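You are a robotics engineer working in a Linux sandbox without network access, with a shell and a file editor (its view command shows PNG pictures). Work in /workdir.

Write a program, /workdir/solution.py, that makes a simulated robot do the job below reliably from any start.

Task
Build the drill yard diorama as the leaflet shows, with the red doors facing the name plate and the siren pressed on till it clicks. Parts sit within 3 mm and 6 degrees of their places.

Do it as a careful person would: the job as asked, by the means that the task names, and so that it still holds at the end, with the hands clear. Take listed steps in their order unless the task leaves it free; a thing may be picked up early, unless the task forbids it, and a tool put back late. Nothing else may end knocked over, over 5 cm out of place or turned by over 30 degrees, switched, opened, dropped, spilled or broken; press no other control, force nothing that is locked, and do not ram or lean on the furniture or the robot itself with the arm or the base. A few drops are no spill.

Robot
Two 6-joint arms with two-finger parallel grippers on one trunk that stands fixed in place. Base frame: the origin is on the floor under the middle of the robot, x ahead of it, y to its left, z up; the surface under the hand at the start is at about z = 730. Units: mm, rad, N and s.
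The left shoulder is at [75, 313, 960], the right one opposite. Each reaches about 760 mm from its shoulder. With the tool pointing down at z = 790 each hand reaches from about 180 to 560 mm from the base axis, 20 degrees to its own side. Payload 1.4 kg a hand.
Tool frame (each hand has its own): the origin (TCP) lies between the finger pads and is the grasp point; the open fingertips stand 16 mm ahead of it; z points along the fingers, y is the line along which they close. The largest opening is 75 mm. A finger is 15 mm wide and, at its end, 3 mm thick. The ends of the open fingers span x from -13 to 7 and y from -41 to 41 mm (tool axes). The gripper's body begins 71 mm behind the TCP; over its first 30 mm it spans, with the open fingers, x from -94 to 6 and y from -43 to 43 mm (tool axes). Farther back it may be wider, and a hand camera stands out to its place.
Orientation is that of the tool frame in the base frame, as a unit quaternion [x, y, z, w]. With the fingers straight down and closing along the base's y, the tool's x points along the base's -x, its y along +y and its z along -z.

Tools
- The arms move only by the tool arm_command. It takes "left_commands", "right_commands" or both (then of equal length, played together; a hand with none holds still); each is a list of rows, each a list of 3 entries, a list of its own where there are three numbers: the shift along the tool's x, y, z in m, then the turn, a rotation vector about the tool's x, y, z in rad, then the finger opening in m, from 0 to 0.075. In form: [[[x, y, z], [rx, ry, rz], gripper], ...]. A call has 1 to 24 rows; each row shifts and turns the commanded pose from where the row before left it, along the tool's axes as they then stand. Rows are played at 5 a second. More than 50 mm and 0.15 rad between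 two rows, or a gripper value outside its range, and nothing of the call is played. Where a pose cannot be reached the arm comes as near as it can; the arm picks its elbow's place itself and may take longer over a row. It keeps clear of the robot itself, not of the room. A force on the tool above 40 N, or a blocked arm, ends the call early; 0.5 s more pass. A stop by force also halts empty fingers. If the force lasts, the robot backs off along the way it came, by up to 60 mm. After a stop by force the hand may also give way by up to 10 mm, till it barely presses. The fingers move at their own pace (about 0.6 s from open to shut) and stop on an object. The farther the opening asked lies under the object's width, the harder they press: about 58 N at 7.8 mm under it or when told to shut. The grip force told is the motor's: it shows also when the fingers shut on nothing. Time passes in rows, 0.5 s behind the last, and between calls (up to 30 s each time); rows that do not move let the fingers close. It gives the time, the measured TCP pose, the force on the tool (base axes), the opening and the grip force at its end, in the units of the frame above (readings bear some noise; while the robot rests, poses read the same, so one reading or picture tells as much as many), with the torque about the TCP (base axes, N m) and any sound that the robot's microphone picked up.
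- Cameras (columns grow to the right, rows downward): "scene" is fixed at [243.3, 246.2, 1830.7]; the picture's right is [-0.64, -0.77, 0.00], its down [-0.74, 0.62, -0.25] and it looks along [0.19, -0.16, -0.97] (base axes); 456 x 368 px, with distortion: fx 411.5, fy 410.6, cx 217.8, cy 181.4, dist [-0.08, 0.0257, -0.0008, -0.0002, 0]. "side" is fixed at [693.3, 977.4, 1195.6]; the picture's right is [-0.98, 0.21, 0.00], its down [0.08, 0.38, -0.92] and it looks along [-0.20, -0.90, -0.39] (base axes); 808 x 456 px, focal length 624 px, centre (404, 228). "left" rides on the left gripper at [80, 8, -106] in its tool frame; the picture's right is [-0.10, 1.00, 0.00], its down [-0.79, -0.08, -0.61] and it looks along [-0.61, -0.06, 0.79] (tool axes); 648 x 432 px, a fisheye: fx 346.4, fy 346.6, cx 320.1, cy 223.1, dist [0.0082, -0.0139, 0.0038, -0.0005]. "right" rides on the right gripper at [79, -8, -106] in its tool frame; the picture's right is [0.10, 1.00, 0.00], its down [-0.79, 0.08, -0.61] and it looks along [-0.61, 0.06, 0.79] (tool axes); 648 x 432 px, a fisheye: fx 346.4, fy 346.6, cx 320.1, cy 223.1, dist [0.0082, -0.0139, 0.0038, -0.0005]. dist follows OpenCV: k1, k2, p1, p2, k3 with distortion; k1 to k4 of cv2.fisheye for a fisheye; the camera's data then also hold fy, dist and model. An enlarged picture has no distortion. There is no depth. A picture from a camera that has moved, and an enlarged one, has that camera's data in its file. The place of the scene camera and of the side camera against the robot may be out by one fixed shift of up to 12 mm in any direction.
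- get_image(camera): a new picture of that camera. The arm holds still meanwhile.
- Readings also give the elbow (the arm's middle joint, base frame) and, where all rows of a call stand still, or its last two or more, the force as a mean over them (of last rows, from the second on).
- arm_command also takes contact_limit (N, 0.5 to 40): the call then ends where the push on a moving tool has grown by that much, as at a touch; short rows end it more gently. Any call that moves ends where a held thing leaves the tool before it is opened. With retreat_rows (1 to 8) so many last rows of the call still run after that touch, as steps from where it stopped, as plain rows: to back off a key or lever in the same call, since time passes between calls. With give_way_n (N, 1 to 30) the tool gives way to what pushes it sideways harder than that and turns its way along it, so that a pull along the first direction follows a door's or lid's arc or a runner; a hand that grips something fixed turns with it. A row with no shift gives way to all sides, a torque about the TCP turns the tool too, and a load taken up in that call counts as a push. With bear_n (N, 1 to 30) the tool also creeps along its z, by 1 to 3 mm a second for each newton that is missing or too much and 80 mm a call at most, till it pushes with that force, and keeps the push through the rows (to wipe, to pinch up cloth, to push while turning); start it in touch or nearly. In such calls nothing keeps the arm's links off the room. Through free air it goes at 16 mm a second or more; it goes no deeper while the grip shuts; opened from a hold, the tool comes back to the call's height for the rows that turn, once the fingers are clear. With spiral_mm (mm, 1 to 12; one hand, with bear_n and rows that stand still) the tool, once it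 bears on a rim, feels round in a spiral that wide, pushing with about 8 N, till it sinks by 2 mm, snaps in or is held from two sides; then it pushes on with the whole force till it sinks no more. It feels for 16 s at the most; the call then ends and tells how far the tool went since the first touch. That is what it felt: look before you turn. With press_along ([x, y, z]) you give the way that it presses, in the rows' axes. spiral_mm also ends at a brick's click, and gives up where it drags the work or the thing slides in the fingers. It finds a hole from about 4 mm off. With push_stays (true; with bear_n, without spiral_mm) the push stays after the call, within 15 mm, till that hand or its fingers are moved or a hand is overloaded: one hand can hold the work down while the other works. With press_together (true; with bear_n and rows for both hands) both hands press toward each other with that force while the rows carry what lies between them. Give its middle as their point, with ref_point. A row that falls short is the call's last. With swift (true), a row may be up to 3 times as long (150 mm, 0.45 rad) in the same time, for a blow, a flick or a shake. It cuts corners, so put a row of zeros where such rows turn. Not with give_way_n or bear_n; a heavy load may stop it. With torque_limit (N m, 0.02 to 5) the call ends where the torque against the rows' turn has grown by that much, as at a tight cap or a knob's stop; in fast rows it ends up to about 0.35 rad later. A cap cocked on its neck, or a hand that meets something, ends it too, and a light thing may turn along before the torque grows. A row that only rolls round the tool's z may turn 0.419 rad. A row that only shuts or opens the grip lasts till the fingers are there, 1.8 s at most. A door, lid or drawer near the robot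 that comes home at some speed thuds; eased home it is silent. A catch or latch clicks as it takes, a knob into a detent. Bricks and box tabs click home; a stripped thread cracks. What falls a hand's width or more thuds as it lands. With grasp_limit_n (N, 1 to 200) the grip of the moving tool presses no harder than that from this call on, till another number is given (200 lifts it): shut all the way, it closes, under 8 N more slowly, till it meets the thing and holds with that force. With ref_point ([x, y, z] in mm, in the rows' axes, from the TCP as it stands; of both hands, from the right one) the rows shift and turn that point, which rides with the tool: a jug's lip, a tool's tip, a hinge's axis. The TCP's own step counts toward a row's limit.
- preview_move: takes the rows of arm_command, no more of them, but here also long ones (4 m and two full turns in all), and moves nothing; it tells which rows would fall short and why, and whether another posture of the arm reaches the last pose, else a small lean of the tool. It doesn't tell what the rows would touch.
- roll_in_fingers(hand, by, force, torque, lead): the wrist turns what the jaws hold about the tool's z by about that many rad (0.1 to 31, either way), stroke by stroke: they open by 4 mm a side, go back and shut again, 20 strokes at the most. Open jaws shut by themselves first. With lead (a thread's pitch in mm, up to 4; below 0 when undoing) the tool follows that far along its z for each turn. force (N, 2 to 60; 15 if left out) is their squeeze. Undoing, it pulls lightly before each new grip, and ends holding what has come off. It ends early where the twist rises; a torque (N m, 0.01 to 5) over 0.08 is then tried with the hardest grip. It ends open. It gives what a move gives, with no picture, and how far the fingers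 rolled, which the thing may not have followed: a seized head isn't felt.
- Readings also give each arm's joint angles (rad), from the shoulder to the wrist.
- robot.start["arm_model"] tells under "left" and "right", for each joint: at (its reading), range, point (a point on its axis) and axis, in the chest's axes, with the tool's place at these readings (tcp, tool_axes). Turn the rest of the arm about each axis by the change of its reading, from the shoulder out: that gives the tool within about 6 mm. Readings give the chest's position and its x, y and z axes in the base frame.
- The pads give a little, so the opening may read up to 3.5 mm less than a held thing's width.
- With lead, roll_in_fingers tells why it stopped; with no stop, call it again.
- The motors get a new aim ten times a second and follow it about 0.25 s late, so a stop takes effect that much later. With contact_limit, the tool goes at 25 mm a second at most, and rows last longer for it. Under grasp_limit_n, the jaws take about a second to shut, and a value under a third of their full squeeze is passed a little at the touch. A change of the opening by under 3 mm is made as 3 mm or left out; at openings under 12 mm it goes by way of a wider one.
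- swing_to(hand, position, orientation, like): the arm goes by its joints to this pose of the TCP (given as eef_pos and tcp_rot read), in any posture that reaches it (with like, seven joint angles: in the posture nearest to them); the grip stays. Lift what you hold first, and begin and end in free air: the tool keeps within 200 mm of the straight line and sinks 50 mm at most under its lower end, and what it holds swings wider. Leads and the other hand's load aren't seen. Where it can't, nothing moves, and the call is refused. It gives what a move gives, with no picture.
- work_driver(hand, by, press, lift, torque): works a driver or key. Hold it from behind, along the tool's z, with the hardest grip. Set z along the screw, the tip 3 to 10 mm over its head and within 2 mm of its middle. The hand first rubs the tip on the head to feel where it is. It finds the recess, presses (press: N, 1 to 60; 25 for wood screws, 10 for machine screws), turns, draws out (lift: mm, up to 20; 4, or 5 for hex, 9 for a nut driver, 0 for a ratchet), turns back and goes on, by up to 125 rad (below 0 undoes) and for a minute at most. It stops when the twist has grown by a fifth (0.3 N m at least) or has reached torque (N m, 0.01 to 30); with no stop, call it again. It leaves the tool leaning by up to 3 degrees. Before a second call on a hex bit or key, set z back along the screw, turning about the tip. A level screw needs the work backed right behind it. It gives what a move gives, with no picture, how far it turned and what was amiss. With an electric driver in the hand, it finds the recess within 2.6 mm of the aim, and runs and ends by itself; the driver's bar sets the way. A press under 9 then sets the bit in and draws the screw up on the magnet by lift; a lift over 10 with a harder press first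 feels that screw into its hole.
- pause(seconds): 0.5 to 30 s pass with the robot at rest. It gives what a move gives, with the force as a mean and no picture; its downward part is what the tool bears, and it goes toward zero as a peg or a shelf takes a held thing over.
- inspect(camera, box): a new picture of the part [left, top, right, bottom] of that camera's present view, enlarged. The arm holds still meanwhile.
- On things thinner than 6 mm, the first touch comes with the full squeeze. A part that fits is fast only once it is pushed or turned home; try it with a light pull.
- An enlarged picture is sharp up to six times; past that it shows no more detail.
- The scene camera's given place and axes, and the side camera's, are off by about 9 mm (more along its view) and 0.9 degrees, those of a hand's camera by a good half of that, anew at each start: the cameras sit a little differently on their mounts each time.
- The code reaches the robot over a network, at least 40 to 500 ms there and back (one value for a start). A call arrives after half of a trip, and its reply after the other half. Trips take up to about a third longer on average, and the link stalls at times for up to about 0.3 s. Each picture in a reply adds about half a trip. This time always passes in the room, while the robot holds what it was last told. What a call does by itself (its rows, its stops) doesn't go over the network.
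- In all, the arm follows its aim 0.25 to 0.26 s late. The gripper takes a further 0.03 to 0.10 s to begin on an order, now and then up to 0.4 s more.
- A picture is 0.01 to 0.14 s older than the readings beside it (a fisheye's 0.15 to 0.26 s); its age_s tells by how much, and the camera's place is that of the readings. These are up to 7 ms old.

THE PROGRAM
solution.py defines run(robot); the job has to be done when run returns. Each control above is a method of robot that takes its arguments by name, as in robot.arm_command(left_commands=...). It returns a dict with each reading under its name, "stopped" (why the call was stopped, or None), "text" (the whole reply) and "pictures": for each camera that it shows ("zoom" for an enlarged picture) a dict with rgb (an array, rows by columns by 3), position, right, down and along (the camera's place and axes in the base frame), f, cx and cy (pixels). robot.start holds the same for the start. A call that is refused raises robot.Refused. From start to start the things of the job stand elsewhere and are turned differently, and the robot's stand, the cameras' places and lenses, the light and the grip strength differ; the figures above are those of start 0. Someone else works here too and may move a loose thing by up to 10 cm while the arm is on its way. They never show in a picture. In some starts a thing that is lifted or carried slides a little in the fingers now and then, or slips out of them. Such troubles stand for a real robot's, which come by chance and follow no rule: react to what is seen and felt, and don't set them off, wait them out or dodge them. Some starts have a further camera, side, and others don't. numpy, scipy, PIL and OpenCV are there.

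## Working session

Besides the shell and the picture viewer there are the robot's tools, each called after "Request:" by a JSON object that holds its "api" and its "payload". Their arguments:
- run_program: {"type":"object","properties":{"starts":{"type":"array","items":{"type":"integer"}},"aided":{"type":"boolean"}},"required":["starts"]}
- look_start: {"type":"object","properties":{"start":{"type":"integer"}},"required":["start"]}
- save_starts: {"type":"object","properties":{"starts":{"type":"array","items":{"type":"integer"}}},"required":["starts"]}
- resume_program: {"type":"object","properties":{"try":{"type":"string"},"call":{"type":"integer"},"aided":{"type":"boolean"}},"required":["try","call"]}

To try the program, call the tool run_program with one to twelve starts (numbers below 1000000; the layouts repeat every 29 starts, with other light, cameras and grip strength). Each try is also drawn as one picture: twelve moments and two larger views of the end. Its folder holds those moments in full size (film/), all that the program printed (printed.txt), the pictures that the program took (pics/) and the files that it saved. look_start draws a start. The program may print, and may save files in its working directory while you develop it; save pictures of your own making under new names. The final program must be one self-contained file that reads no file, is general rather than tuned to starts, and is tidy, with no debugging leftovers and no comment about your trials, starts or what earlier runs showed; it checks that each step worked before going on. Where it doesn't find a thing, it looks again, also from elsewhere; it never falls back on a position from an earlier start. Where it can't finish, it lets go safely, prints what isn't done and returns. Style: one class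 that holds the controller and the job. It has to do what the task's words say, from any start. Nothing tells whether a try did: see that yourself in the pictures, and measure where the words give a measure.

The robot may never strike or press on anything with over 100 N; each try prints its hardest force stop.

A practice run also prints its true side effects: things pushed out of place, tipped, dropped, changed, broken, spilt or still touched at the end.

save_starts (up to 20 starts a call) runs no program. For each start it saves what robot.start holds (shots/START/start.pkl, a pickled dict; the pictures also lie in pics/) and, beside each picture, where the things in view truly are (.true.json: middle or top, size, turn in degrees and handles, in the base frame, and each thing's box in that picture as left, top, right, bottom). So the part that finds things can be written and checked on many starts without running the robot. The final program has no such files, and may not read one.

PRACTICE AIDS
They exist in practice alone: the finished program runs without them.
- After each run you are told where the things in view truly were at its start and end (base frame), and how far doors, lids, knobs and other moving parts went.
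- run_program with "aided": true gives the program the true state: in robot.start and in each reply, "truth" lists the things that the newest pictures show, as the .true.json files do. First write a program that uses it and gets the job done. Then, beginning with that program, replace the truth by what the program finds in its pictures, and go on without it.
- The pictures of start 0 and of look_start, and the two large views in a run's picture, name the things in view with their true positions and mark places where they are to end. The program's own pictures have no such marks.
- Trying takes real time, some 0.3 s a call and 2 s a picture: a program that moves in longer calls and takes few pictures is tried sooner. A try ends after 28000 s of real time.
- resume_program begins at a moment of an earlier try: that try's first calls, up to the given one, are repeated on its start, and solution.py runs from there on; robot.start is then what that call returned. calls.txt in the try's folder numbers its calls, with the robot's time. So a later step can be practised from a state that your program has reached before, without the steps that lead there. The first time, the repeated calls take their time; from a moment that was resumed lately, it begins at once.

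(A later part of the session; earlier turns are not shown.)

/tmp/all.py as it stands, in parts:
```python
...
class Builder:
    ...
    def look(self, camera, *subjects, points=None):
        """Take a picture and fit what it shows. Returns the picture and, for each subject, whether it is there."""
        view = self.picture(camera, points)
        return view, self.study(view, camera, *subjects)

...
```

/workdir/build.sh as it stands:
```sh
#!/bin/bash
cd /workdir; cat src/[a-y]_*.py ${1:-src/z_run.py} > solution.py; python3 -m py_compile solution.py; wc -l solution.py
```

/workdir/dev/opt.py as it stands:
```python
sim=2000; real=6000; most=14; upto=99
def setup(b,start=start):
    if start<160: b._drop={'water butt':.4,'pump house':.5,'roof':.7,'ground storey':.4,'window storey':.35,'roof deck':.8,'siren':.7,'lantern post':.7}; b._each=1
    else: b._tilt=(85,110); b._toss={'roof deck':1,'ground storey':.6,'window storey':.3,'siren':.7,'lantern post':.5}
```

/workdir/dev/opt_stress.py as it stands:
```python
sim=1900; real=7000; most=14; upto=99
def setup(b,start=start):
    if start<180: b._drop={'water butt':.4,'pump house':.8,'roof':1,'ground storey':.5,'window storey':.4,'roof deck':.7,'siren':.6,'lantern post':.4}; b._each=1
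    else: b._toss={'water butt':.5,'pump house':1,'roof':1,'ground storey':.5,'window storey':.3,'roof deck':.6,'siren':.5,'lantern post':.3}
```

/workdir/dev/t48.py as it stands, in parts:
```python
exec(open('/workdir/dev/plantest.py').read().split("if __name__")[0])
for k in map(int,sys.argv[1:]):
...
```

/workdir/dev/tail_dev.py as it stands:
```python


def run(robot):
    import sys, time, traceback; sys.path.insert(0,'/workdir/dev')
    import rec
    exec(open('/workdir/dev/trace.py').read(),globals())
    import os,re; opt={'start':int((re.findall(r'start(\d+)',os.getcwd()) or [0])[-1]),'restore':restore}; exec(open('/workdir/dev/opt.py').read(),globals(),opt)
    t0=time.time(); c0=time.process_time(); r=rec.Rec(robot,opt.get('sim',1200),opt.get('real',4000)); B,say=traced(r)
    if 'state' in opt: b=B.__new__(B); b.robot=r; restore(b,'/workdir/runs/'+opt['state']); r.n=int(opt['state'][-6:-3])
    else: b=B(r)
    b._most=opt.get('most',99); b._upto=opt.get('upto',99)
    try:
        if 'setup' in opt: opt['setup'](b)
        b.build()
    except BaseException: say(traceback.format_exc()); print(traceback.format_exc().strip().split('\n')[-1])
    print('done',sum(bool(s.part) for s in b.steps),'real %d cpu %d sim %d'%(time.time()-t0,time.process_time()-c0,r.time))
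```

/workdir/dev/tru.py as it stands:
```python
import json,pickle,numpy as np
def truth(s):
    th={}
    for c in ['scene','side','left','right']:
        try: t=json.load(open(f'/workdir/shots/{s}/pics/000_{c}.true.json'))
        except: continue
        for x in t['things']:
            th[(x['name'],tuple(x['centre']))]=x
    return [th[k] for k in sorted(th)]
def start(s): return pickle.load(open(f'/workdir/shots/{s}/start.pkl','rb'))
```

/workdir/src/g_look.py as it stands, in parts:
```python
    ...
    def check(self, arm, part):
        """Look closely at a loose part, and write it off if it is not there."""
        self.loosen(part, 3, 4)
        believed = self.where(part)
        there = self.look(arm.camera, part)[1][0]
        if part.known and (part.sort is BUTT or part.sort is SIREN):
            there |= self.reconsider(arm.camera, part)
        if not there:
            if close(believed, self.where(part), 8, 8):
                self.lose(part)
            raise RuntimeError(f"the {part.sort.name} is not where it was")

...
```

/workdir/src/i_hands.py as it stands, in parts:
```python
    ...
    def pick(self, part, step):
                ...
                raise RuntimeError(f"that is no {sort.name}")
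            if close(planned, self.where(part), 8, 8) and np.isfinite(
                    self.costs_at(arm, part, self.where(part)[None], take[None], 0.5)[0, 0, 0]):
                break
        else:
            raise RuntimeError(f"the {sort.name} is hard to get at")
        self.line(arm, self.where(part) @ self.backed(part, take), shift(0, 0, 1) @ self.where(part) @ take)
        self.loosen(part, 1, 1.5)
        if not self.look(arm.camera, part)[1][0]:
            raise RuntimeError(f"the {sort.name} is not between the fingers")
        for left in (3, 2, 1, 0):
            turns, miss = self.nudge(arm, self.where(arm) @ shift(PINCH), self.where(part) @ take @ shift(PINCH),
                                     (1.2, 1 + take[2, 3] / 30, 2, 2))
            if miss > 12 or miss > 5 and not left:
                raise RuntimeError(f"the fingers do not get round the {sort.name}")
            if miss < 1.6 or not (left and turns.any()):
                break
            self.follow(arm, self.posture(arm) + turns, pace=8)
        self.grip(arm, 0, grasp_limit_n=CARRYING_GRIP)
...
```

View /tmp/s.png

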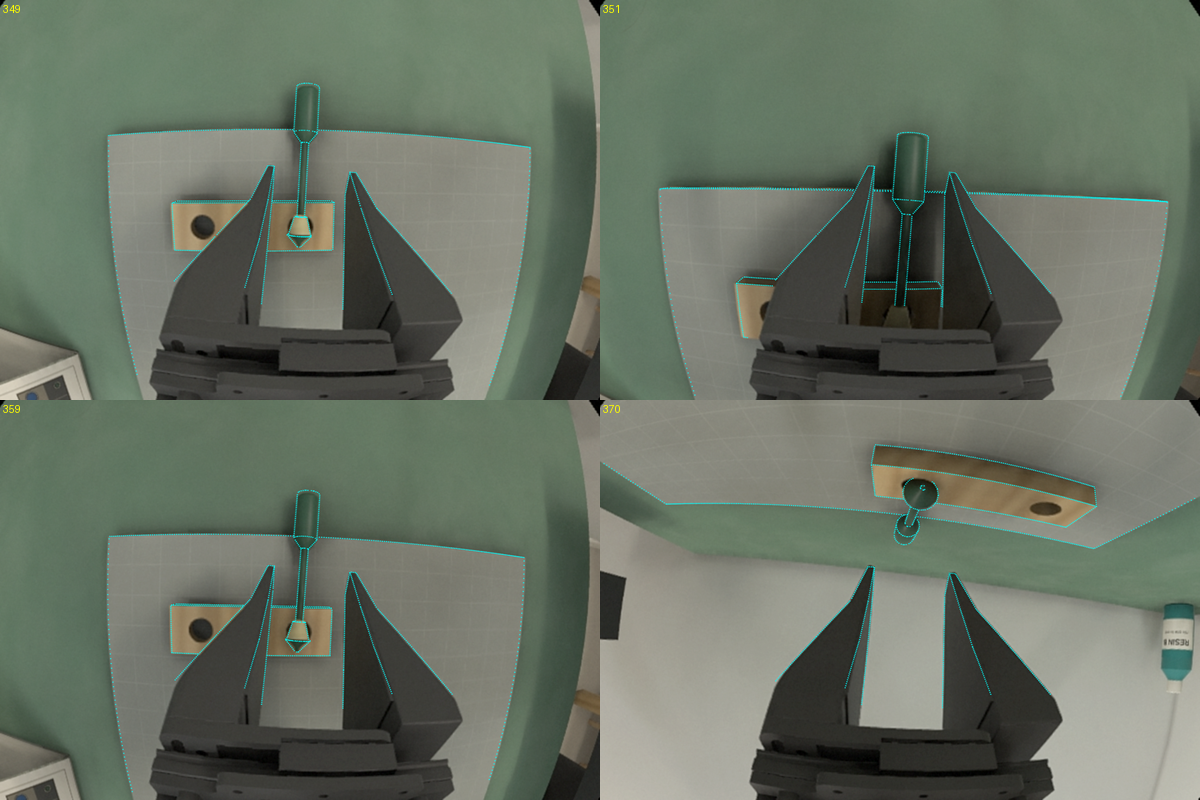

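```bash
cd /workdir; python3 - <<'E'
import sys; sys.path.insert(0,'/workdir/dev'); from ed import *
sub('i_hands','''        if not self.look(arm.camera, part)[1][0]:
            raise RuntimeError(f"the {sort.name} is not between the fingers")
''','''        there = self.look(arm.camera, part)[1][0]
        if not (there or shunned and part.known and not part.absent):  # in the hand's shadow it may show only faintly
            raise RuntimeError(f"the {sort.name} is not between the fingers")
''')
E
grep -n '!!' runs/031_start161/trace.txt | cut -c1-150; n=$(grep -n 'force' runs/031_start161/trace.txt | head -1 | cut -d: -f1); sed -n "$((n-16)),$((n+8))p" runs/031_start161/trace.txt | cut -c1-170
```

```text
332:242   339   !! RuntimeError('the left arm was stopped: stopped in row 4 (left hand): the held thing left the tool; the commanded pose is now the m
389:283   392   !! RuntimeError('the siren is not where it was')
393:284   394   !! RuntimeError('the left arm has no free way')
477:358   504   !! RuntimeError('the left arm was stopped: stopped in row 1 (left hand): the force on the tool passed its limit at 40 N (the readings 
498:371   529   !! RuntimeError('the left arm was stopped: stopped in row 6 (left hand): the held thing left the tool; the commanded pose is now the m
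512:387   551   !! RuntimeError('the lantern post is not between the fingers')
520:391   567   !! RuntimeError('the lantern post is not where it was')
535:401   588   !! RuntimeError('the fingers have not met the lantern post')
544:406   606   !! RuntimeError('the lantern post is not where it was')
337   468  withdraw left
338   470  withdraw right
338   470  seek lantern post
342   480   see right base 0.43/239 3.3mm 0.2d; NO pump h 0.38/78 0.1mm 0.0d
342   480   overview
350   485    see scene base 0.53/245 0.0mm 0.0d; board 0.55/239 0.3mm 0.0d; NO pump h 0.29/43 0.1mm 0.0d; NO window 0.44/100 0.1mm 0.0d
350   485    found ('lantern post', [569, 119, 738], 0.02)
350   485  pick lantern post lantern post
350   485   plan_pick lantern post lantern post 
350   485     -> left at [569.3 167.1 736.8] pinch [ 0.   2.7 21. ] tilt 9 
352   496   see left base 0.55/186 5.0mm 0.8d; board 0.52/166 4.0mm 0.6d; lanter 0.32/223 8.2mm 3.0d; NO roof 0.11/57 0.6mm 0.0d; NO window 0.66/17 0.3mm 0.1d
354   498   see left base 0.52/185 6.0mm 1.0d; board 0.43/123 3.5mm 0.5d; lanter 0.34/229 1.1mm 2.0d; NO window 0.59/89 0.3mm 0.1d
354   498     miss [-1.7 -1.7 -1.9] [ 1.   0.2 -0.8] 2.4 step [-11   0   0   0  24 -11]
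355   500     miss [ 2.1 -1.3 -0.4] [-0.6  0.   0.4] 2.1 step [ 0  0  0 -8 -5  9]
356   501     miss [-2.5 -0.3 -3.5] [-0.2  0.7 -0.2] 3.0 step [  0   8   0   0  -4 -11]
357   502     miss [ 1.6 -0.4  2.2] [-0.1 -0.2  0.1] 1.9 step [ 0 -5  0  0  0  9]
358   504   !! RuntimeError('the left arm was stopped: stopped in row 1 (left hand): the force on the tool passed its limit at 40 N (the readings are from after the stop)
358   504  withdraw left
359   506   grip 35 -> 35.1
360   507  withdraw right
360   507  pick lantern post lantern post
360   507   plan_pick lantern post lantern post 
360   507     -> left at [569.6 168.5 736.7] pinch [ 0.   2.7 21. ] tilt 7 
362   513   see left base 0.56/185 3.3mm 0.5d; board 0.61/115 2.5mm 0.4d; lanter 0.36/227 4.9mm 2.9d; NO roof 0.36/157 0.4mm 0.0d; NO window 0.73/29 0.2mm 0.0d
364   515   see left base 0.52/186 5.4mm 0.8d; NO board 0.14/174 0.9mm 0.3d; lanter 0.37/227 4.0mm 1.0d
```

```bash
cd /workdir; cp dev/opt.py dev/opt_stress.py; echo 'sim=1900; real=7000; most=14' > dev/opt.py; ./build.sh dev/tail_dev.py; cat dev/offline.py | head -30; timeout 500 python3 dev/offline.py 150 | uniq -c | tail -5; rm -rf /tmp/src_032; cp -r src /tmp/src_032
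```

```text
2047 solution.py
import sys; sys.path.insert(0,'/workdir/dev'); import os; d='/tmp/x_start'+sys.argv[1]; os.makedirs(d,exist_ok=True); os.chdir(d)
import tru
g={}; exec(open('/workdir/solution.py').read(),g)
class R:
    start=tru.start(0); Refused=Exception
    def __getattr__(s,n):
        def f(**k): raise RuntimeError('offline')
        return f
g['run'](R())
     15 Setback: offline
      1 rec.Cap: setbacks
      1 done 0 real 0 cpu 0 sim 0
```

Request:
{"api": "run_program", "payload": {"starts": [203,204,206,209,216,223,224,231,208,213]}}

```text
start 203: the program ran to its end; ended at 637 s after 370 calls; force stops 0; side effects: none; picture: runs/032_start203/film.png
truly, at the start (base frame, mm): tower ground storey middle [377.0, 228.0, 768.0], turned -3.0 degrees; tower window storey middle [572.0, 283.0, 768.0], turned 165.0 degrees; tower window storey middle [685.0, 309.0, 766.0], turned -157.0 degrees; tower roof deck middle [451.0, 475.0, 754.0], turned -131.0 degrees; model pump house middle [680.0, 145.0, 766.0], turned -108.0 degrees; pump house roof middle [350.0, -110.0, 752.0], turned -128.0 degrees; model water butt middle [407.0, -292.0, 749.0], turned -163.0 degrees; model lantern post middle [542.0, -217.0, 787.0], turned -90.0 degrees; model lantern post middle [602.0, -217.0, 787.0], turned -90.0 degrees; model siren middle [393.0, 14.0, 748.0], turned -132.0 degrees; diorama base middle [512.0, 103.0, 750.0], turned -90.0 degrees; diorama project board middle [512.0, 103.0, 739.0], turned -90.0 degrees
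truly, at the end (base frame, mm): tower ground storey middle [536.0, 175.0, 782.0], turned -90.0 degrees; tower window storey middle [537.0, 175.0, 832.0], turned 1.0 degrees; tower window storey middle [537.0, 175.0, 882.0], turned -179.0 degrees; tower roof deck middle [537.0, 174.0, 918.0], turned -179.0 degrees; model pump house middle [538.0, 75.0, 781.0], turned -90.0 degrees; pump house roof middle [538.0, 75.0, 814.0], turned -90.0 degrees; model water butt middle [546.0, -1.0, 772.0], turned 170.0 degrees; model lantern post middle [466.0, 211.0, 792.0], turned -90.0 degrees; model lantern post middle [466.0, -5.0, 792.0], turned -87.0 degrees; model siren middle [537.0, 174.0, 936.0], turned -133.0 degrees
Setback: the pump house is not where it was
Setback: the fingers have not met the pump house
Setback: the fingers have not met the pump house
The diorama is built.
done 10 real 1231 cpu 104 sim 637

start 204: the program ran to its end; ended at 572 s after 360 calls; force stops 0; side effects: none; picture: runs/032_start204/film.png
truly, at the start (base frame, mm): tower ground storey middle [257.0, 185.0, 768.0], turned 71.0 degrees; tower window storey middle [561.0, 152.0, 768.0], turned -160.0 degrees; tower window storey middle [495.0, 482.0, 768.0], turned 134.0 degrees; tower roof deck middle [323.0, 388.0, 754.0], turned 29.0 degrees; model pump house middle [569.0, -72.0, 767.0], turned 81.0 degrees; pump house roof middle [332.0, -140.0, 752.0], turned 157.0 degrees; model water butt middle [347.0, -303.0, 744.0], turned -180.0 degrees; model lantern post middle [442.0, -217.0, 787.0], turned -90.0 degrees; model lantern post middle [502.0, -217.0, 787.0], turned -90.0 degrees; model siren middle [292.0, -56.0, 748.0], turned 154.0 degrees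; diorama base middle [412.0, 103.0, 750.0], turned -90.0 degrees; diorama project board middle [412.0, 103.0, 739.0], turned -90.0 degrees; diorama leaflet middle [728.0, 53.0, 863.0], turned -90.0 degrees
truly, at the end (base frame, mm): tower ground storey middle [436.0, 175.0, 782.0], turned -90.0 degrees; tower window storey middle [436.0, 175.0, 832.0], turned 90.0 degrees; tower window storey middle [436.0, 175.0, 882.0], turned -90.0 degrees; tower roof deck middle [436.0, 174.0, 918.0], turned 90.0 degrees; model pump house middle [438.0, 76.0, 781.0], turned -90.0 degrees; pump house roof middle [438.0, 76.0, 814.0], turned 90.0 degrees; model water butt middle [446.0, -1.0, 772.0], turned 167.0 degrees; model lantern post middle [366.0, 211.0, 792.0], turned -100.0 degrees; model lantern post middle [366.0, -5.0, 793.0], turned 134.0 degrees; model siren middle [436.0, 174.0, 936.0], turned 65.0 degrees; diorama base middle [412.0, 103.0, 750.0], turned -90.0 degrees
The diorama is built.
done 10 real 1130 cpu 100 sim 571

start 206: the program ran to its end; ended at 635 s after 381 calls; force stops 0; side effects: none; picture: runs/032_start206/film.png
truly, at the start (base frame, mm): tower ground storey middle [367.0, 245.0, 768.0], turned 140.0 degrees; tower window storey middle [486.0, 325.0, 768.0], turned 23.0 degrees; tower window storey middle [649.0, 397.0, 768.0], turned -75.0 degrees; tower roof deck middle [392.0, 419.0, 754.0], turned -164.0 degrees; model pump house middle [713.0, -180.0, 763.0], turned 113.0 degrees; pump house roof middle [517.0, -112.0, 752.0], turned -90.0 degrees; model water butt middle [366.0, -198.0, 758.0], turned 156.0 degrees; model lantern post middle [542.0, -217.0, 787.0], turned -90.0 degrees; model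 lantern post middle [602.0, -217.0, 787.0], turned -90.0 degrees; model siren middle [417.0, -68.0, 748.0], turned 35.0 degrees; diorama base middle [512.0, 103.0, 750.0], turned -90.0 degrees; diorama project board middle [512.0, 103.0, 739.0], turned -90.0 degrees
truly, at the end (base frame, mm): tower ground storey middle [536.0, 175.0, 782.0], turned -90.0 degrees; tower window storey middle [536.0, 175.0, 832.0], turned 0.0 degrees; tower window storey middle [537.0, 174.0, 882.0], turned -91.0 degrees; tower roof deck middle [537.0, 174.0, 918.0], turned 179.0 degrees; model pump house middle [538.0, 75.0, 781.0], turned -90.0 degrees; pump house roof middle [538.0, 75.0, 814.0], turned -90.0 degrees; model water butt middle [546.0, -1.0, 772.0], turned 106.0 degrees; model lantern post middle [466.0, 211.0, 792.0], turned -60.0 degrees; model lantern post middle [466.0, -5.0, 792.0], turned -105.0 degrees; model siren middle [537.0, 174.0, 936.0], turned -14.0 degrees
Setback: the pump house is not where it was
The diorama is built.
done 10 real 1233 cpu 107 sim 635

start 209: the program ran to its end; ended at 756 s after 418 calls; force stops 0; side effects: none; picture: runs/032_start209/film.png
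truly, at the start (base frame, mm): tower ground storey middle [287.0, 236.0, 766.0], turned 18.0 degrees; tower window storey middle [605.0, 243.0, 768.0], turned -155.0 degrees; tower window storey middle [562.0, 397.0, 768.0], turned -32.0 degrees; tower roof deck middle [350.0, 355.0, 754.0], turned 27.0 degrees; model pump house middle [619.0, 138.0, 767.0], turned 62.0 degrees; pump house roof middle [475.0, -97.0, 752.0], turned -80.0 degrees; model water butt middle [395.0, -274.0, 758.0], turned 42.0 degrees; model lantern post middle [492.0, -217.0, 787.0], turned -90.0 degrees; model lantern post middle [552.0, -217.0, 787.0], turned -90.0 degrees; model siren middle [366.0, -129.0, 748.0], turned 28.0 degrees; diorama base middle [462.0, 103.0, 750.0], turned -90.0 degrees; diorama project board middle [462.0, 103.0, 739.0], turned -90.0 degrees
truly, at the end (base frame, mm): tower ground storey middle [486.0, 175.0, 782.0], turned -90.0 degrees; tower window storey middle [487.0, 174.0, 832.0], turned 90.0 degrees; tower window storey middle [487.0, 174.0, 882.0], turned 0.0 degrees; tower roof deck middle [487.0, 174.0, 918.0], turned 0.0 degrees; model pump house middle [488.0, 75.0, 781.0], turned -90.0 degrees; pump house roof middle [488.0, 75.0, 814.0], turned -90.0 degrees; model water butt middle [496.0, 0.0, 772.0], turned -75.0 degrees; model lantern post middle [416.0, 211.0, 792.0], turned -87.0 degrees; model lantern post middle [416.0, -5.0, 793.0], turned 151.0 degrees; model siren middle [487.0, 174.0, 936.0], turned 15.0 degrees
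Setback: the pump house is not between the fingers
Setback: the fingers have not met the pump house
Setback: the fingers have not met the pump house
Setback: the fingers have not met the pump house
Setback: the fingers have not met the pump house
Setback: the fingers have not met the pump house
The diorama is built.
done 10 real 1475 cpu 107 sim 755

start 216: the program ran to its end; ended at 623 s after 387 calls; force stops 0; side effects: none; picture: runs/032_start216/film.png
truly, at the start (base frame, mm): tower ground storey middle [336.0, 249.0, 768.0], turned 57.0 degrees; tower window storey middle [384.0, 447.0, 766.0], turned -138.0 degrees; tower window storey middle [519.0, 364.0, 768.0], turned -35.0 degrees; tower roof deck middle [362.0, 348.0, 754.0], turned -90.0 degrees; model pump house middle [464.0, -344.0, 765.0], turned 119.0 degrees; pump house roof middle [276.0, -177.0, 752.0], turned 147.0 degrees; model water butt middle [357.0, -356.0, 744.0], turned -11.0 degrees; model lantern post middle [442.0, -267.0, 787.0], turned -90.0 degrees; model lantern post middle [502.0, -267.0, 787.0], turned -90.0 degrees; model siren middle [316.0, -20.0, 748.0], turned -97.0 degrees; diorama base middle [412.0, 53.0, 750.0], turned -90.0 degrees; diorama project board middle [412.0, 53.0, 739.0], turned -90.0 degrees
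truly, at the end (base frame, mm): tower ground storey middle [436.0, 125.0, 782.0], turned -90.0 degrees; tower window storey middle [436.0, 124.0, 882.0], turned -90.0 degrees; tower window storey middle [436.0, 124.0, 832.0], turned 180.0 degrees; tower roof deck middle [436.0, 124.0, 918.0], turned 0.0 degrees; model pump house middle [438.0, 25.0, 781.0], turned -90.0 degrees; pump house roof middle [439.0, 25.0, 814.0], turned -90.0 degrees; model water butt middle [446.0, -51.0, 772.0], turned 77.0 degrees; model lantern post middle [366.0, 161.0, 792.0], turned -30.0 degrees; model lantern post middle [366.0, -55.0, 792.0], turned 134.0 degrees; model siren middle [436.0, 124.0, 936.0], turned -149.0 degrees; diorama base middle [412.0, 53.0, 750.0], turned -90.0 degrees
Setback: the window storey is not where it was
The diorama is built.
done 10 real 1220 cpu 105 sim 623

start 223: the program ran to its end; ended at 567 s after 320 calls; force stops 0; side effects: none; picture: runs/032_start223/film.png
truly, at the start (base frame, mm): tower ground storey middle [386.0, 179.0, 768.0], turned -2.0 degrees; tower window storey middle [594.0, 118.0, 768.0], turned 115.0 degrees; tower window storey middle [604.0, 288.0, 768.0], turned 6.0 degrees; tower roof deck middle [325.0, 3.0, 754.0], turned -175.0 degrees; model pump house middle [639.0, -31.0, 764.0], turned 89.0 degrees; pump house roof middle [298.0, -184.0, 752.0], turned 154.0 degrees; model water butt middle [337.0, -305.0, 758.0], turned -119.0 degrees; model lantern post middle [492.0, -317.0, 787.0], turned -90.0 degrees; model lantern post middle [552.0, -317.0, 787.0], turned -90.0 degrees; model siren middle [308.0, -92.0, 748.0], turned -145.0 degrees; diorama base middle [462.0, 3.0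, 750.0], turned -90.0 degrees; diorama project board middle [462.0, 3.0, 739.0], turned -90.0 degrees
truly, at the end (base frame, mm): tower ground storey middle [486.0, 75.0, 782.0], turned -90.0 degrees; tower window storey middle [486.0, 75.0, 832.0], turned 90.0 degrees; tower window storey middle [486.0, 74.0, 882.0], turned 0.0 degrees; tower roof deck middle [486.0, 75.0, 918.0], turned -90.0 degrees; model pump house middle [488.0, -24.0, 781.0], turned -90.0 degrees; pump house roof middle [488.0, -24.0, 814.0], turned 91.0 degrees; model water butt middle [496.0, -101.0, 772.0], turned -167.0 degrees; model lantern post middle [416.0, 111.0, 792.0], turned -30.0 degrees; model lantern post middle [416.0, -105.0, 792.0], turned -60.0 degrees; model siren middle [486.0, 75.0, 936.0], turned -117.0 degrees; diorama base middle [462.0, 3.0, 750.0], turned -90.0 degrees; diorama project board middle [462.0, 3.0, 739.0], turned -90.0 degrees
The diorama is built.
done 10 real 1110 cpu 94 sim 566

start 224: the program ran to its end; ended at 539 s after 363 calls; force stops 0; side effects: none; picture: runs/032_start224/film.png
truly, at the start (base frame, mm): tower ground storey middle [332.0, 129.0, 768.0], turned 115.0 degrees; tower window storey middle [650.0, -16.0, 764.0], turned -7.0 degrees; tower window storey middle [579.0, 392.0, 768.0], turned -147.0 degrees; tower roof deck middle [360.0, 307.0, 754.0], turned -46.0 degrees; model pump house middle [607.0, -135.0, 767.0], turned 115.0 degrees; pump house roof middle [330.0, -84.0, 752.0], turned 72.0 degrees; model water butt middle [390.0, -326.0, 758.0], turned -111.0 degrees; model lantern post middle [492.0, -267.0, 787.0], turned -90.0 degrees; model lantern post middle [552.0, -267.0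, 787.0], turned -90.0 degrees; model siren middle [288.0, -172.0, 739.0], turned -140.0 degrees; diorama base middle [462.0, 53.0, 750.0], turned -90.0 degrees; diorama project board middle [462.0, 53.0, 739.0], turned -90.0 degrees
truly, at the end (base frame, mm): tower ground storey middle [486.0, 125.0, 782.0], turned -90.0 degrees; tower window storey middle [486.0, 125.0, 832.0], turned -90.0 degrees; tower window storey middle [486.0, 124.0, 882.0], turned -180.0 degrees; tower roof deck middle [485.0, 124.0, 918.0], turned 0.0 degrees; model pump house middle [488.0, 26.0, 781.0], turned -90.0 degrees; pump house roof middle [488.0, 25.0, 814.0], turned 90.0 degrees; model water butt middle [496.0, -51.0, 772.0], turned -65.0 degrees; model lantern post middle [416.0, 161.0, 792.0], turned -103.0 degrees; model lantern post middle [416.0, -55.0, 793.0], turned 136.0 degrees; model siren middle [485.0, 124.0, 936.0], turned 120.0 degrees
The diorama is built.
done 10 real 1054 cpu 98 sim 538

start 231: the program ran to its end; ended at 528 s after 372 calls; force stops 0; side effects: none; picture: runs/032_start231/film.png
truly, at the start (base frame, mm): tower ground storey middle [412.0, 303.0, 768.0], turned -90.0 degrees; tower window storey middle [636.0, 338.0, 765.0], turned 177.0 degrees; tower window storey middle [621.0, 181.0, 768.0], turned -126.0 degrees; tower roof deck middle [319.0, 332.0, 754.0], turned -140.0 degrees; model pump house middle [644.0, -36.0, 763.0], turned -85.0 degrees; pump house roof middle [298.0, 12.0, 752.0], turned 106.0 degrees; model water butt middle [382.0, -215.0, 758.0], turned -168.0 degrees; model lantern post middle [492.0, -217.0, 787.0], turned -90.0 degrees; model lantern post middle [552.0, -217.0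, 787.0], turned -90.0 degrees; model siren middle [314.0, -111.0, 748.0], turned 69.0 degrees; diorama base middle [462.0, 103.0, 750.0], turned -90.0 degrees; diorama project board middle [462.0, 103.0, 739.0], turned -90.0 degrees
truly, at the end (base frame, mm): tower ground storey middle [486.0, 175.0, 782.0], turned -90.0 degrees; tower window storey middle [486.0, 174.0, 882.0], turned 180.0 degrees; tower window storey middle [486.0, 175.0, 832.0], turned 180.0 degrees; tower roof deck middle [486.0, 174.0, 918.0], turned -90.0 degrees; model pump house middle [488.0, 75.0, 781.0], turned -90.0 degrees; pump house roof middle [488.0, 74.0, 814.0], turned 90.0 degrees; model water butt middle [496.0, -1.0, 772.0], turned 72.0 degrees; model lantern post middle [416.0, 211.0, 792.0], turned -89.0 degrees; model lantern post middle [416.0, -4.0, 793.0], turned 149.0 degrees; model siren middle [486.0, 174.0, 936.0], turned 86.0 degrees
The diorama is built.
done 10 real 1091 cpu 91 sim 528

start 208: the program ran to its end; ended at 502 s after 350 calls; force stops 0; side effects: none; picture: runs/032_start208/film.png
truly, at the start (base frame, mm): tower ground storey middle [328.0, 85.0, 768.0], turned 166.0 degrees; tower window storey middle [538.0, 329.0, 768.0], turned 4.0 degrees; tower window storey middle [591.0, 177.0, 768.0], turned 102.0 degrees; tower roof deck middle [364.0, 339.0, 754.0], turned 112.0 degrees; model pump house middle [582.0, 43.0, 767.0], turned 84.0 degrees; pump house roof middle [310.0, -57.0, 752.0], turned -34.0 degrees; model water butt middle [384.0, -326.0, 758.0], turned -34.0 degrees; model lantern post middle [492.0, -317.0, 787.0], turned -90.0 degrees; model lantern post middle [552.0, -317.0, 787.0],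 turned -90.0 degrees; model siren middle [355.0, -216.0, 748.0], turned -172.0 degrees; diorama base middle [462.0, 3.0, 750.0], turned -90.0 degrees; diorama project board middle [462.0, 3.0, 739.0], turned -90.0 degrees
truly, at the end (base frame, mm): tower ground storey middle [486.0, 75.0, 782.0], turned -90.0 degrees; tower window storey middle [486.0, 75.0, 882.0], turned 90.0 degrees; tower window storey middle [486.0, 75.0, 832.0], turned -90.0 degrees; tower roof deck middle [486.0, 75.0, 918.0], turned 90.0 degrees; model pump house middle [488.0, -25.0, 781.0], turned -90.0 degrees; pump house roof middle [488.0, -26.0, 814.0], turned 90.0 degrees; model water butt middle [496.0, -101.0, 772.0], turned 27.0 degrees; model lantern post middle [416.0, 111.0, 792.0], turned -33.0 degrees; model lantern post middle [416.0, -105.0, 792.0], turned 133.0 degrees; model siren middle [486.0, 75.0, 936.0], turned 160.0 degrees; diorama base middle [462.0, 3.0, 750.0], turned -90.0 degrees; diorama project board middle [462.0, 3.0, 739.0], turned -90.0 degrees
Setback: the window storey is not where it was
Setback: the window storey is not where it was
The diorama is built.
done 10 real 1007 cpu 102 sim 502

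start 213: the program ran to its end; ended at 811 s after 349 calls; force stops 0; side effects: none; picture: runs/032_start213/film.png
truly, at the start (base frame, mm): tower ground storey middle [240.0, 248.0, 766.0], turned -89.0 degrees; tower window storey middle [428.0, 318.0, 768.0], turned -167.0 degrees; tower window storey middle [540.0, 298.0, 768.0], turned 180.0 degrees; tower roof deck middle [340.0, 360.0, 754.0], turned -32.0 degrees; model pump house middle [533.0, -94.0, 767.0], turned -103.0 degrees; pump house roof middle [344.0, -137.0, 752.0], turned 177.0 degrees; model water butt middle [276.0, -251.0, 758.0], turned -11.0 degrees; model lantern post middle [442.0, -267.0, 787.0], turned -90.0 degrees; model lantern post middle [502.0, -267.0, 787.0], turned -90.0 degrees; model siren middle [235.0, -172.0, 739.0], turned -10.0 degrees; diorama base middle [412.0, 53.0, 750.0], turned -90.0 degrees; diorama project board middle [412.0, 53.0, 739.0], turned -90.0 degrees; diorama leaflet middle [717.0, -62.0, 863.0], turned -88.0 degrees
truly, at the end (base frame, mm): tower ground storey middle [240.0, 248.0, 766.0], turned -89.0 degrees; tower window storey middle [428.0, 318.0, 768.0], turned -166.0 degrees; tower window storey middle [540.0, 298.0, 768.0], turned 180.0 degrees; tower roof deck middle [340.0, 360.0, 754.0], turned -32.0 degrees; model pump house middle [438.0, 25.0, 781.0], turned -90.0 degrees; pump house roof middle [438.0, 26.0, 814.0], turned -90.0 degrees; model water butt middle [446.0, -51.0, 772.0], turned -118.0 degrees; model lantern post middle [442.0, -267.0, 787.0], turned -90.0 degrees; model lantern post middle [502.0, -267.0, 787.0], turned -90.0 degrees; model siren middle [235.0, -172.0, 739.0], turned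 -10.0 degrees
Setback: the right arm was stopped: stopped in row 5 (right hand): the held thing left the
Not in place: roof, ground storey, window storey, window storey, roof deck, siren, lantern
done 2 real 1295 cpu 278 sim 811
```

```bash
cd /workdir; awk '/pick roof/{f=1} f' runs/032_start213/trace.txt | grep -v "withdraw\|  F \|plan_p" | cut -c1-165 | head -48; tail -12 runs/032_start213/trace.txt | cut -c1-150
```

```text
 94   123  pick roof roof
 94   123     -> right at [ 353.7 -135.6  733.2] pinch [0. 0. 8.] tilt 15 
 96   128   see right base 0.46/231 2.9mm 0.4d; roof 0.66/236 1.7mm 1.0d
 98   130   see right base 0.47/232 1.8mm 0.4d; roof 0.66/233 0.6mm 0.5d; NO lanter 0.00/15 0.0mm 0.0d
 98   130     miss [-1.9  1.3 -1.8] [-0.3  0.7  0.2] 2.2 step [ 0  5  0  0 11  0]
 99   132     miss [-0.7  0.4 -0.3] [-0.5  0.3  0.1] 0.7 step [0 0 0 0 5 7]
100   134   grip 0 -> 57.6
102   136   see right base 0.48/229 1.5mm 0.3d
102   136     load 0.50 [-0.8  0.3  7.5] axis [-26   1 -97] anchor [-1.7  0.   7.6]
102   136  put right
102   136     -> pump house [444.1  28.9 794.4] tilt 15
104   141   see right base 0.63/211 2.3mm 0.3d; pump h 0.45/247 0.5mm 0.1d
104   141     load 0.48 [ 0.8  0.3 12.3] axis [-23   1 -97] anchor [ 0.8  0.3 12.3]
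104   141     -> pump house [444.2  28.6 794.4] tilt 14
106   144   see right base 0.67/224 0.4mm 0.1d; pump h 0.56/254 0.3mm 0.1d
106   144     load 0.47 [ 0.8  0.3 12.4] axis [-23   1 -97] anchor [ 0.8  0.3 12.3]
106   144   aim right 
108   146    see right base 0.63/233 1.5mm 0.2d; pump h 0.48/243 0.1mm 0.1d; NO water  0.76/18 0.1mm 0.0d
108   146      load 0.46 [ 0.8  0.3 12.3] axis [-23   1 -97] anchor [ 0.8  0.3 12.3]
108   146      miss [-0.9 -0.4  2.8] [ 0.2 -0.   0.2] 3.0 step [ 0 -6  0  7  0  0]
110   147    see right base 0.61/236 1.0mm 0.2d; pump h 0.44/240 0.3mm 0.1d; NO water  0.77/25 0.0mm 0.0d; NO window 0.33/91 0.1mm 0.1d
110   147      load 0.46 [ 0.8  0.3 12.4] axis [-23   1 -97] anchor [ 0.8  0.3 12.3]
110   147      miss [1.5 1.8 1.3] [ 0.7 -0.6  0.1] 2.8 step [ 0 -3  0 -8  0 -3]
112   149    see right base 0.65/235 0.8mm 0.2d; pump h 0.57/255 0.2mm 0.1d
112   149      load 0.47 [ 0.8  0.3 12.4] axis [-23   1 -97] anchor [ 0.8  0.3 12.3]
112   149      miss [-2.9 -2.2 -3.2] [-0.3  0.7  0.2] 3.9 step [ 0  6  0 10  0  0]
114   151    see right base 0.65/232 1.0mm 0.1d; pump h 0.55/255 0.1mm 0.0d
114   151      load 0.47 [ 0.7  0.3 12.4] axis [-23   1 -97] anchor [ 0.8  0.3 12.3]
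114   151      miss [-2.  -1.7 -3. ] [-0.1  0.6  0.2] 2.8 step [0 6 0 6 0 0]
116   153    see right base 0.65/232 0.4mm 0.0d; pump h 0.54/245 0.2mm 0.0d
116   153      load 0.46 [ 0.8  0.3 12.3] axis [-23   1 -97] anchor [ 0.8  0.3 12.3]
116   153      miss [-0.4 -0.3 -1.3] [0.2 0.2 0.2] 0.7 step [0 0 0 0 0 0]
116   153   lower right 
117   155    lose roof
117   155   !! RuntimeError('the right arm was stopped: stopped in row 5 (right hand): the held thing left the tool; the commanded pose is now the measured one')
118   156   grip 68.8 -> 68.7
119   158  seek roof
122   168   see left base 0.47/229 0.9mm 0.2d; NO pump h 0.00/253 0.0mm 0.0d
122   168   overview
130   176    see scene base 0.53/233 0.0mm 0.0d; board 0.58/239 0.2mm 0.0d; NO pump h 0.01/252 0.1mm 0.0d
130   176    found ('roof', [406, 34, 796], 0.01)
130   176  review
132   184   lose roof
132   184   see left base 0.44/236 3.3mm 0.6d; NO pump h 0.22/248 0.2mm 0.1d; NO roof 0.07/250 2.6mm 0.8d
132   184  seek roof
134   192   see left base 0.48/226 1.9mm 0.6d; NO pump h 0.00/245 0.0mm 0.0d
134   192   found ('roof', [405, 33, 796], -0.0)
134   192  review
340   781  seek roof
342   788   see left base 0.44/230 1.4mm 0.2d; NO pump h 0.00/244 0.1mm 0.0d
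342   788   found ('roof', [405, -20, 799], -0.0)
342   788  review
344   793   lose roof
344   793   see left base 0.44/239 0.8mm 0.1d; NO roof 0.09/245 2.0mm 1.3d
344   793  seek roof
346   800   see left base 0.44/225 1.8mm 0.2d; NO pump h 0.00/243 0.1mm 0.0d
346   800   found ('roof', [405, -21, 800], -0.0)
346   800  review
348   804   lose roof
348   804   see left base 0.44/239 1.7mm 0.2d; NO roof 0.09/247 1.7mm 0.9d
```

```bash
cd /workdir/dev; python3 show.py 032_start213 116 122 132 134 cols=2 w=600; sed -n 22,129p ../src/e_belief.py
```

```text
    def __init__(self, robot):
        self.robot = robot
        self.nodes, self.doubt = [], np.zeros((0, 0))
        self.arms = [self.add_arm(name) for name in SIDES]
        self.scene = self.add_camera("scene", None, spread(12, 0.7))
        self.trunk = self.add_thing(TRUNK, known=True)
        self.board = self.add_thing(BOARD)
        self.table, self.base = self.add_thing(TABLE, self.board), self.add_thing(BASE, self.board)
        self.leaflet = self.add_thing(LEAFLET)
        self.parts = [self.add_thing(sort)
                      for sort in (BUTT, SHELL, ROOF, STOREY, STOREY, STOREY, DECK, SIREN, POST, POST)]
        self.steps, self.tried = [], []
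        self.surveyed = self.suspect = self.reviewed = False
        for sort, below, site, depth, play in STEPS:
            self.steps.append(Bag(sort=sort, below=None if below is None else self.steps[below], site=shift(site),
                                  depth=depth, play=play, part=None))

    # ------------------------------------------------------------ what is where

    def add_node(self, doubt, parent=None, **traits):
        slot = slice(len(self.doubt), len(self.doubt) + len(doubt))
        self.doubt = block_diag(self.doubt, doubt)
        self.nodes.append(Bag(**{"T": np.eye(4), "side": 0, "sort": None, **traits}, slot=slot, parent=parent))
        return self.nodes[-1]

    def add_arm(self, name):
        arm = self.add_node(np.diag(np.r_[JOINT_OFFSETS, JOINT_PLAY] ** 2), name=name, side=SIDES[name],
                            errors=np.zeros(12), sag=np.zeros(6), drag=np.ones(6), opening=75.0, load=None, hold=None,
                            step=None, bias=None, misses=0, adrift=False)
        self.read(arm, self.robot.start)
        arm.command = arm.joints
        arm.camera = self.add_camera(name, arm, spread(4.6, 0.4))
        return arm

    def add_camera(self, name, arm, doubt):
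        lens = view_of(self.robot.start["pictures"][name])
        T = inv(tool_at(arm.side, arm.joints)) @ lens.T if arm else lens.T
        return self.add_node(doubt, arm, name=name, lens=lens, T=T)

    def add_thing(self, sort, parent=None, known=False):
        return self.add_node(spread(0.01, 0.001), parent, sort=sort, plain=sort, known=known,
                             faces=np.zeros((4, 3)), hints=[], stops=[], sought=0, shoved=0, presses=0,
                             absent=False, clicked=False, score=0.3)

    def posture(self, arm):
        return arm.joints + arm.errors[:6] + arm.errors[6:]

    def where(self, node):
        if node.side:
            return tool_at(node.side, self.posture(node))
        return self.where(node.parent) @ node.T if node.parent else node.T

    def move_node(self, node, T, doubt, parent=None):
        """Believe a thing to be at the pose T, with a doubt of its own given in the room's axes."""
        frame = self.where(parent) if parent else np.eye(4)
        axes = np.kron(np.eye(2), frame[:3, :3])
        node.T, node.parent, node.known = inv(frame) @ T, parent, True
        self.doubt[node.slot], self.doubt[:, node.slot] = 0, 0
        self.doubt[node.slot, node.slot] = axes.T @ doubt @ axes

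    def loosen(self, node, mm, degrees):
        self.doubt[node.slot, node.slot] += spread(mm, degrees)

    def slopes(self, node, pivot):
        """How a node's pose, as a twist about the pivot, depends on all the filter's unknowns."""
        slopes = self.slopes(node.parent, pivot) if node.parent else np.zeros((6, len(self.doubt)))
        if node.side:
            slopes[:, node.slot] = np.tile(jacobian(node.side, self.posture(node), pivot), 2)
        else:
            R = self.where(node.parent)[:3, :3] if node.parent else np.eye(3)
            slopes[:, node.slot] = np.block([[R, skew(self.where(node)[:3, 3] - pivot) @ R], [0 * R, R]])
        return slopes

    def correct(self, slopes, twist, information):
        """Take in a fit whose prior was the filter's own doubt."""
        gain = self.doubt @ slopes.T
        prior = slopes @ gain
        change = gain @ np.linalg.solve(prior, twist)
        self.doubt -= gain @ information @ np.linalg.inv(np.eye(6) + prior @ information) @ gain.T
        self.doubt = (self.doubt + self.doubt.T) / 2
        for node in self.nodes:
            if node.side:
                node.errors += change[node.slot]
                continue
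            step, axis = change[node.slot], node.T[:3, 2]
            if node.sort and node.sort.round:
                step[3:] -= axis * (axis @ step[3:])
            node.T = about(node.T[:3, 3], step) @ node.T

    def things(self, *without):
        return [node for node in self.nodes if node.sort and node.known and not any(node is n for n in without)]

    def built(self, part):
        return any(part is step.part for step in self.steps)

    def covered(self, part):
        return any(other.parent is part for other in self.parts)

    def obstacles(self, *without):
        return [(thing.sort, self.where(thing)) for thing in self.things(*without)]

    def scenery(self, camera, *without):
        """All that may show in a camera's picture, as forms with poses."""
        forms = [(sort.form, T) for sort, T in self.obstacles(*without)]
        arm = camera.parent
        return forms + [(fingers(round(arm.width)), self.where(arm))] if arm else forms
```

View /tmp/s.png

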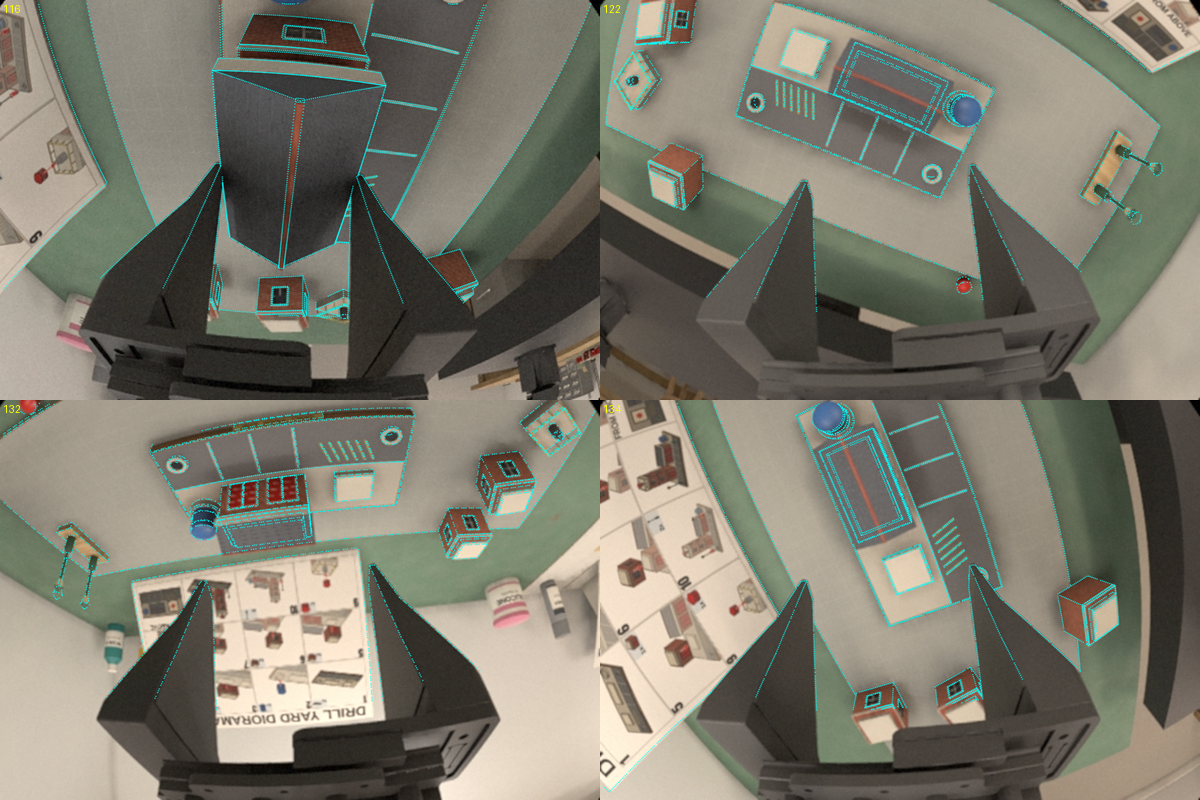

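```bash
cd /workdir; cat dev/replay.py; cat dev/rec.py | head -50; awk '/pick pump house/{f=1} f' runs/032_start209/trace.txt | grep -v "withdraw\|  F \|plan_p\|see " | cut -c1-120 | head -64
```

```text
"""Replays a log: replies are returned in order, whatever the commands."""
import rec
class Replay:
    Refused=RuntimeError
    def __init__(s,d):
        s.L=rec.load(d); s.start=s.L[0][2]; s.i=0; s.time=0
    def __getattr__(s,name):
        def call(**k):
            s.i+=1
            if s.i>=len(s.L): raise EOFError
            n,kk,r=s.L[s.i]
            assert n==name,(s.i,n,name)
            s.last=r
            return r
        return call
"""Recording proxy and replay for development."""
import pickle, time, numpy as np, zlib
class Cap(BaseException): pass
class Rec:
    Cap=Cap
    def __init__(s,robot,sim=1200,real=4000):
        s.r=robot; s.start=robot.start; s.Refused=robot.Refused; s.f=open('log.pk','wb'); s.n=0; s.time=0; s.truth={}; s.put(('start',None,robot.start))
        s.sim=sim+s.time; s.real=time.time()+real
    def put(s,x):
        pickle.dump(zlib.compress(pickle.dumps(x),1),s.f); s.f.flush()
        s.time=x[2].get('time',s.time); s.last=x[2]
    def __getattr__(s,name):
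        def call(**k):
            if s.time>s.sim or time.time()>s.real: raise Cap('cap')
            o=s.__dict__.get('open_from')
            if o and name=='arm_command':
                for rows in k.values():
                    for row in rows[o[0]:]: row[2]=o[1]/1000
            r=getattr(s.r,name)(**k); s.n+=1; s.put((name,k,r)); return r
        return call
def load(d):
    f=open(d+'/log.pk','rb'); L=[]
    while True:
        try: L.append(pickle.loads(zlib.decompress(pickle.load(f))))
        except EOFError: return L
 52   101  pick pump house pump house
 52   101     -> left at [623.6 139.5 733.3] pinch [-16.   0.  36.] tilt 38 askew
 58   122   lose pump house
 58   122   found ('pump house', [637, 138, 762], 0.94)
 58   122   !! RuntimeError('the pump house is not between the fingers')
 59   126  pick pump house pump house
 59   126     -> left at [627.8 139.6 735.9] pinch [-16.   0.  36.] tilt 32 askew
 62   135     -> left at [630.6 137.7 732.9] pinch [-16.   0.  36.] tilt 31 askew
 66   143     miss [ 1.3 -1.  -1.2] [-0.2 -0.2  0.2] 1.4 step [ 0  0  0 -7 -3  0]
 67   146   grip 0 -> 59.7
 67   146   !! RuntimeError('the fingers have not met the pump house')
 68   147   grip 75 -> 74.5
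 69   149  pick pump house pump house
 69   149     -> left at [631.6 137.8 731.9] pinch [16.  0. 36.] tilt 46 askew
 74   162     miss [ 3.7 -0.4  2.4] [ 0.1 -0.4  0.7] 3.3 step [  0   0   0 -17   6   0]
 75   164     miss [1.6 1.  0.2] [0.3 0.2 0.8] 1.6 step [ 0  0  0 -5  9  4]
 76   166     miss [ 0.2  0.3 -1.1] [0.1 0.8 0.4] 0.7 step [0 0 0 0 0 0]
 77   168   grip 0 -> 60.0
 77   168   !! RuntimeError('the fingers have not met the pump house')
 78   169   grip 75 -> 74.9
 79   172  pick pump house pump house
 79   172     -> left at [637.4 138.6 730.5] pinch [-0.  0. 36.] tilt 26 askew
 84   185     miss [ 1.   4.7 -2.2] [1.4 0.4 0.6] 4.2 step [ 0 10  0 -7 29  0]
 85   188     miss [-0.9  1.1 -2.6] [-0.1  1.2  0.2] 1.7 step [0 5 0 0 3 3]
 86   189     miss [-0.4  0.5 -1.3] [-0.2  1.2 -0.1] 0.9 step [ 0  0  0  4  0 -3]
 87   191   grip 0 -> 59.7
 87   191   !! RuntimeError('the fingers have not met the pump house')
 88   192   grip 75 -> 74.9
 89   195  pick pump house pump house
 89   195     -> left at [638.2 139.4 730.7] pinch [ 0.  0. 36.] tilt 40 askew
 94   208     miss [ 0.7 -1.8 -0.4] [ 0.   0.1 -0.2] 1.7 step [ 0  0  0 -5 -9 -4]
 95   210     miss [ 0.7  0.2 -0.9] [0.4 0.  0.1] 0.7 step [0 0 0 0 2 7]
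 96   212   grip 0 -> 60.0
 96   212   !! RuntimeError('the fingers have not met the pump house')
 97   214   grip 75 -> 74.9
 98   216  pick pump house pump house
 98   216     -> left at [640.2 139.6 729.4] pinch [-0.  0. 36.] tilt 26 askew
103   229     miss [-0.4  2.9 -0.8] [1.1 0.4 0.2] 2.5 step [ 0  0  0  7 14 -4]
104   231     miss [-1.6  1.9 -3.8] [0.3 0.8 0.4] 2.6 step [0 8 0 0 6 8]
105   233     miss [-0.7  0.6 -3.2] [ 0.2  0.8 -0.3] 1.5 step [ 0  6  0  0  0 -5]
106   235   grip 0 -> 59.7
106   235   !! RuntimeError('the fingers have not met the pump house')
107   237   grip 75 -> 74.9
108   239  pick pump house pump house
108   239     -> left at [640.6 139.6 729.9] pinch [ 0.  0. 36.] tilt 40 askew
113   252     miss [ 2.9  0.8 -2.1] [-0.1  0.5  0.4] 2.7 step [  0   8   0 -18   9   0]
114   255     miss [ 2.1 -0.3  2.1] [-0.8  0.7  0.1] 2.1 step [  0   0   0 -10   3   0]
115   256     miss [ 1.1 -0.4  0.7] [-0.8  1.   0. ] 1.2 step [ 0  0  0 -5  0  0]
116   258   grip 0 -> 57.4
118   260     load 0.42 [ 8.   3.2 21.1] axis [-75 -23 -62] anchor [ 8.2 -0.1 21.3]
118   260  put left
118   260     -> board [452.7 431.7 732.3] tilt 52
120   274     load 0.36 [ 8.   3.3 21.1] axis [-75 -23 -62] anchor [ 8.   3.2 21.1]
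120   274   aim left 
122   276      load 0.37 [ 7.9  3.2 21.1] axis [-75 -23 -62] anchor [ 8.   3.2 21.1]
122   276      miss [-1.8  2.5  1.8] [0.3 0.2 0.3] 2.1 step [ 0  0  0  4 15  0]
124   278      load 0.37 [ 8.   3.2 21.1] axis [-75 -23 -62] anchor [ 8.   3.2 21.1]
124   278      miss [-1.5  2.   1.6] [0.3 0.1 0.2] 1.8 step [ 0  0  0  4 13  0]
124   278   lower left 
126   281      load 0.39 [ 8.   3.1 21.1] axis [-75 -23 -62] anchor [ 8.   3.2 21.1]
126   281      misfit [ 2.9 -1.7  0.2] 0.5d
126   281   release left board
128   284    grip 72 -> 72.2
130   287  pick pump house pump house
```

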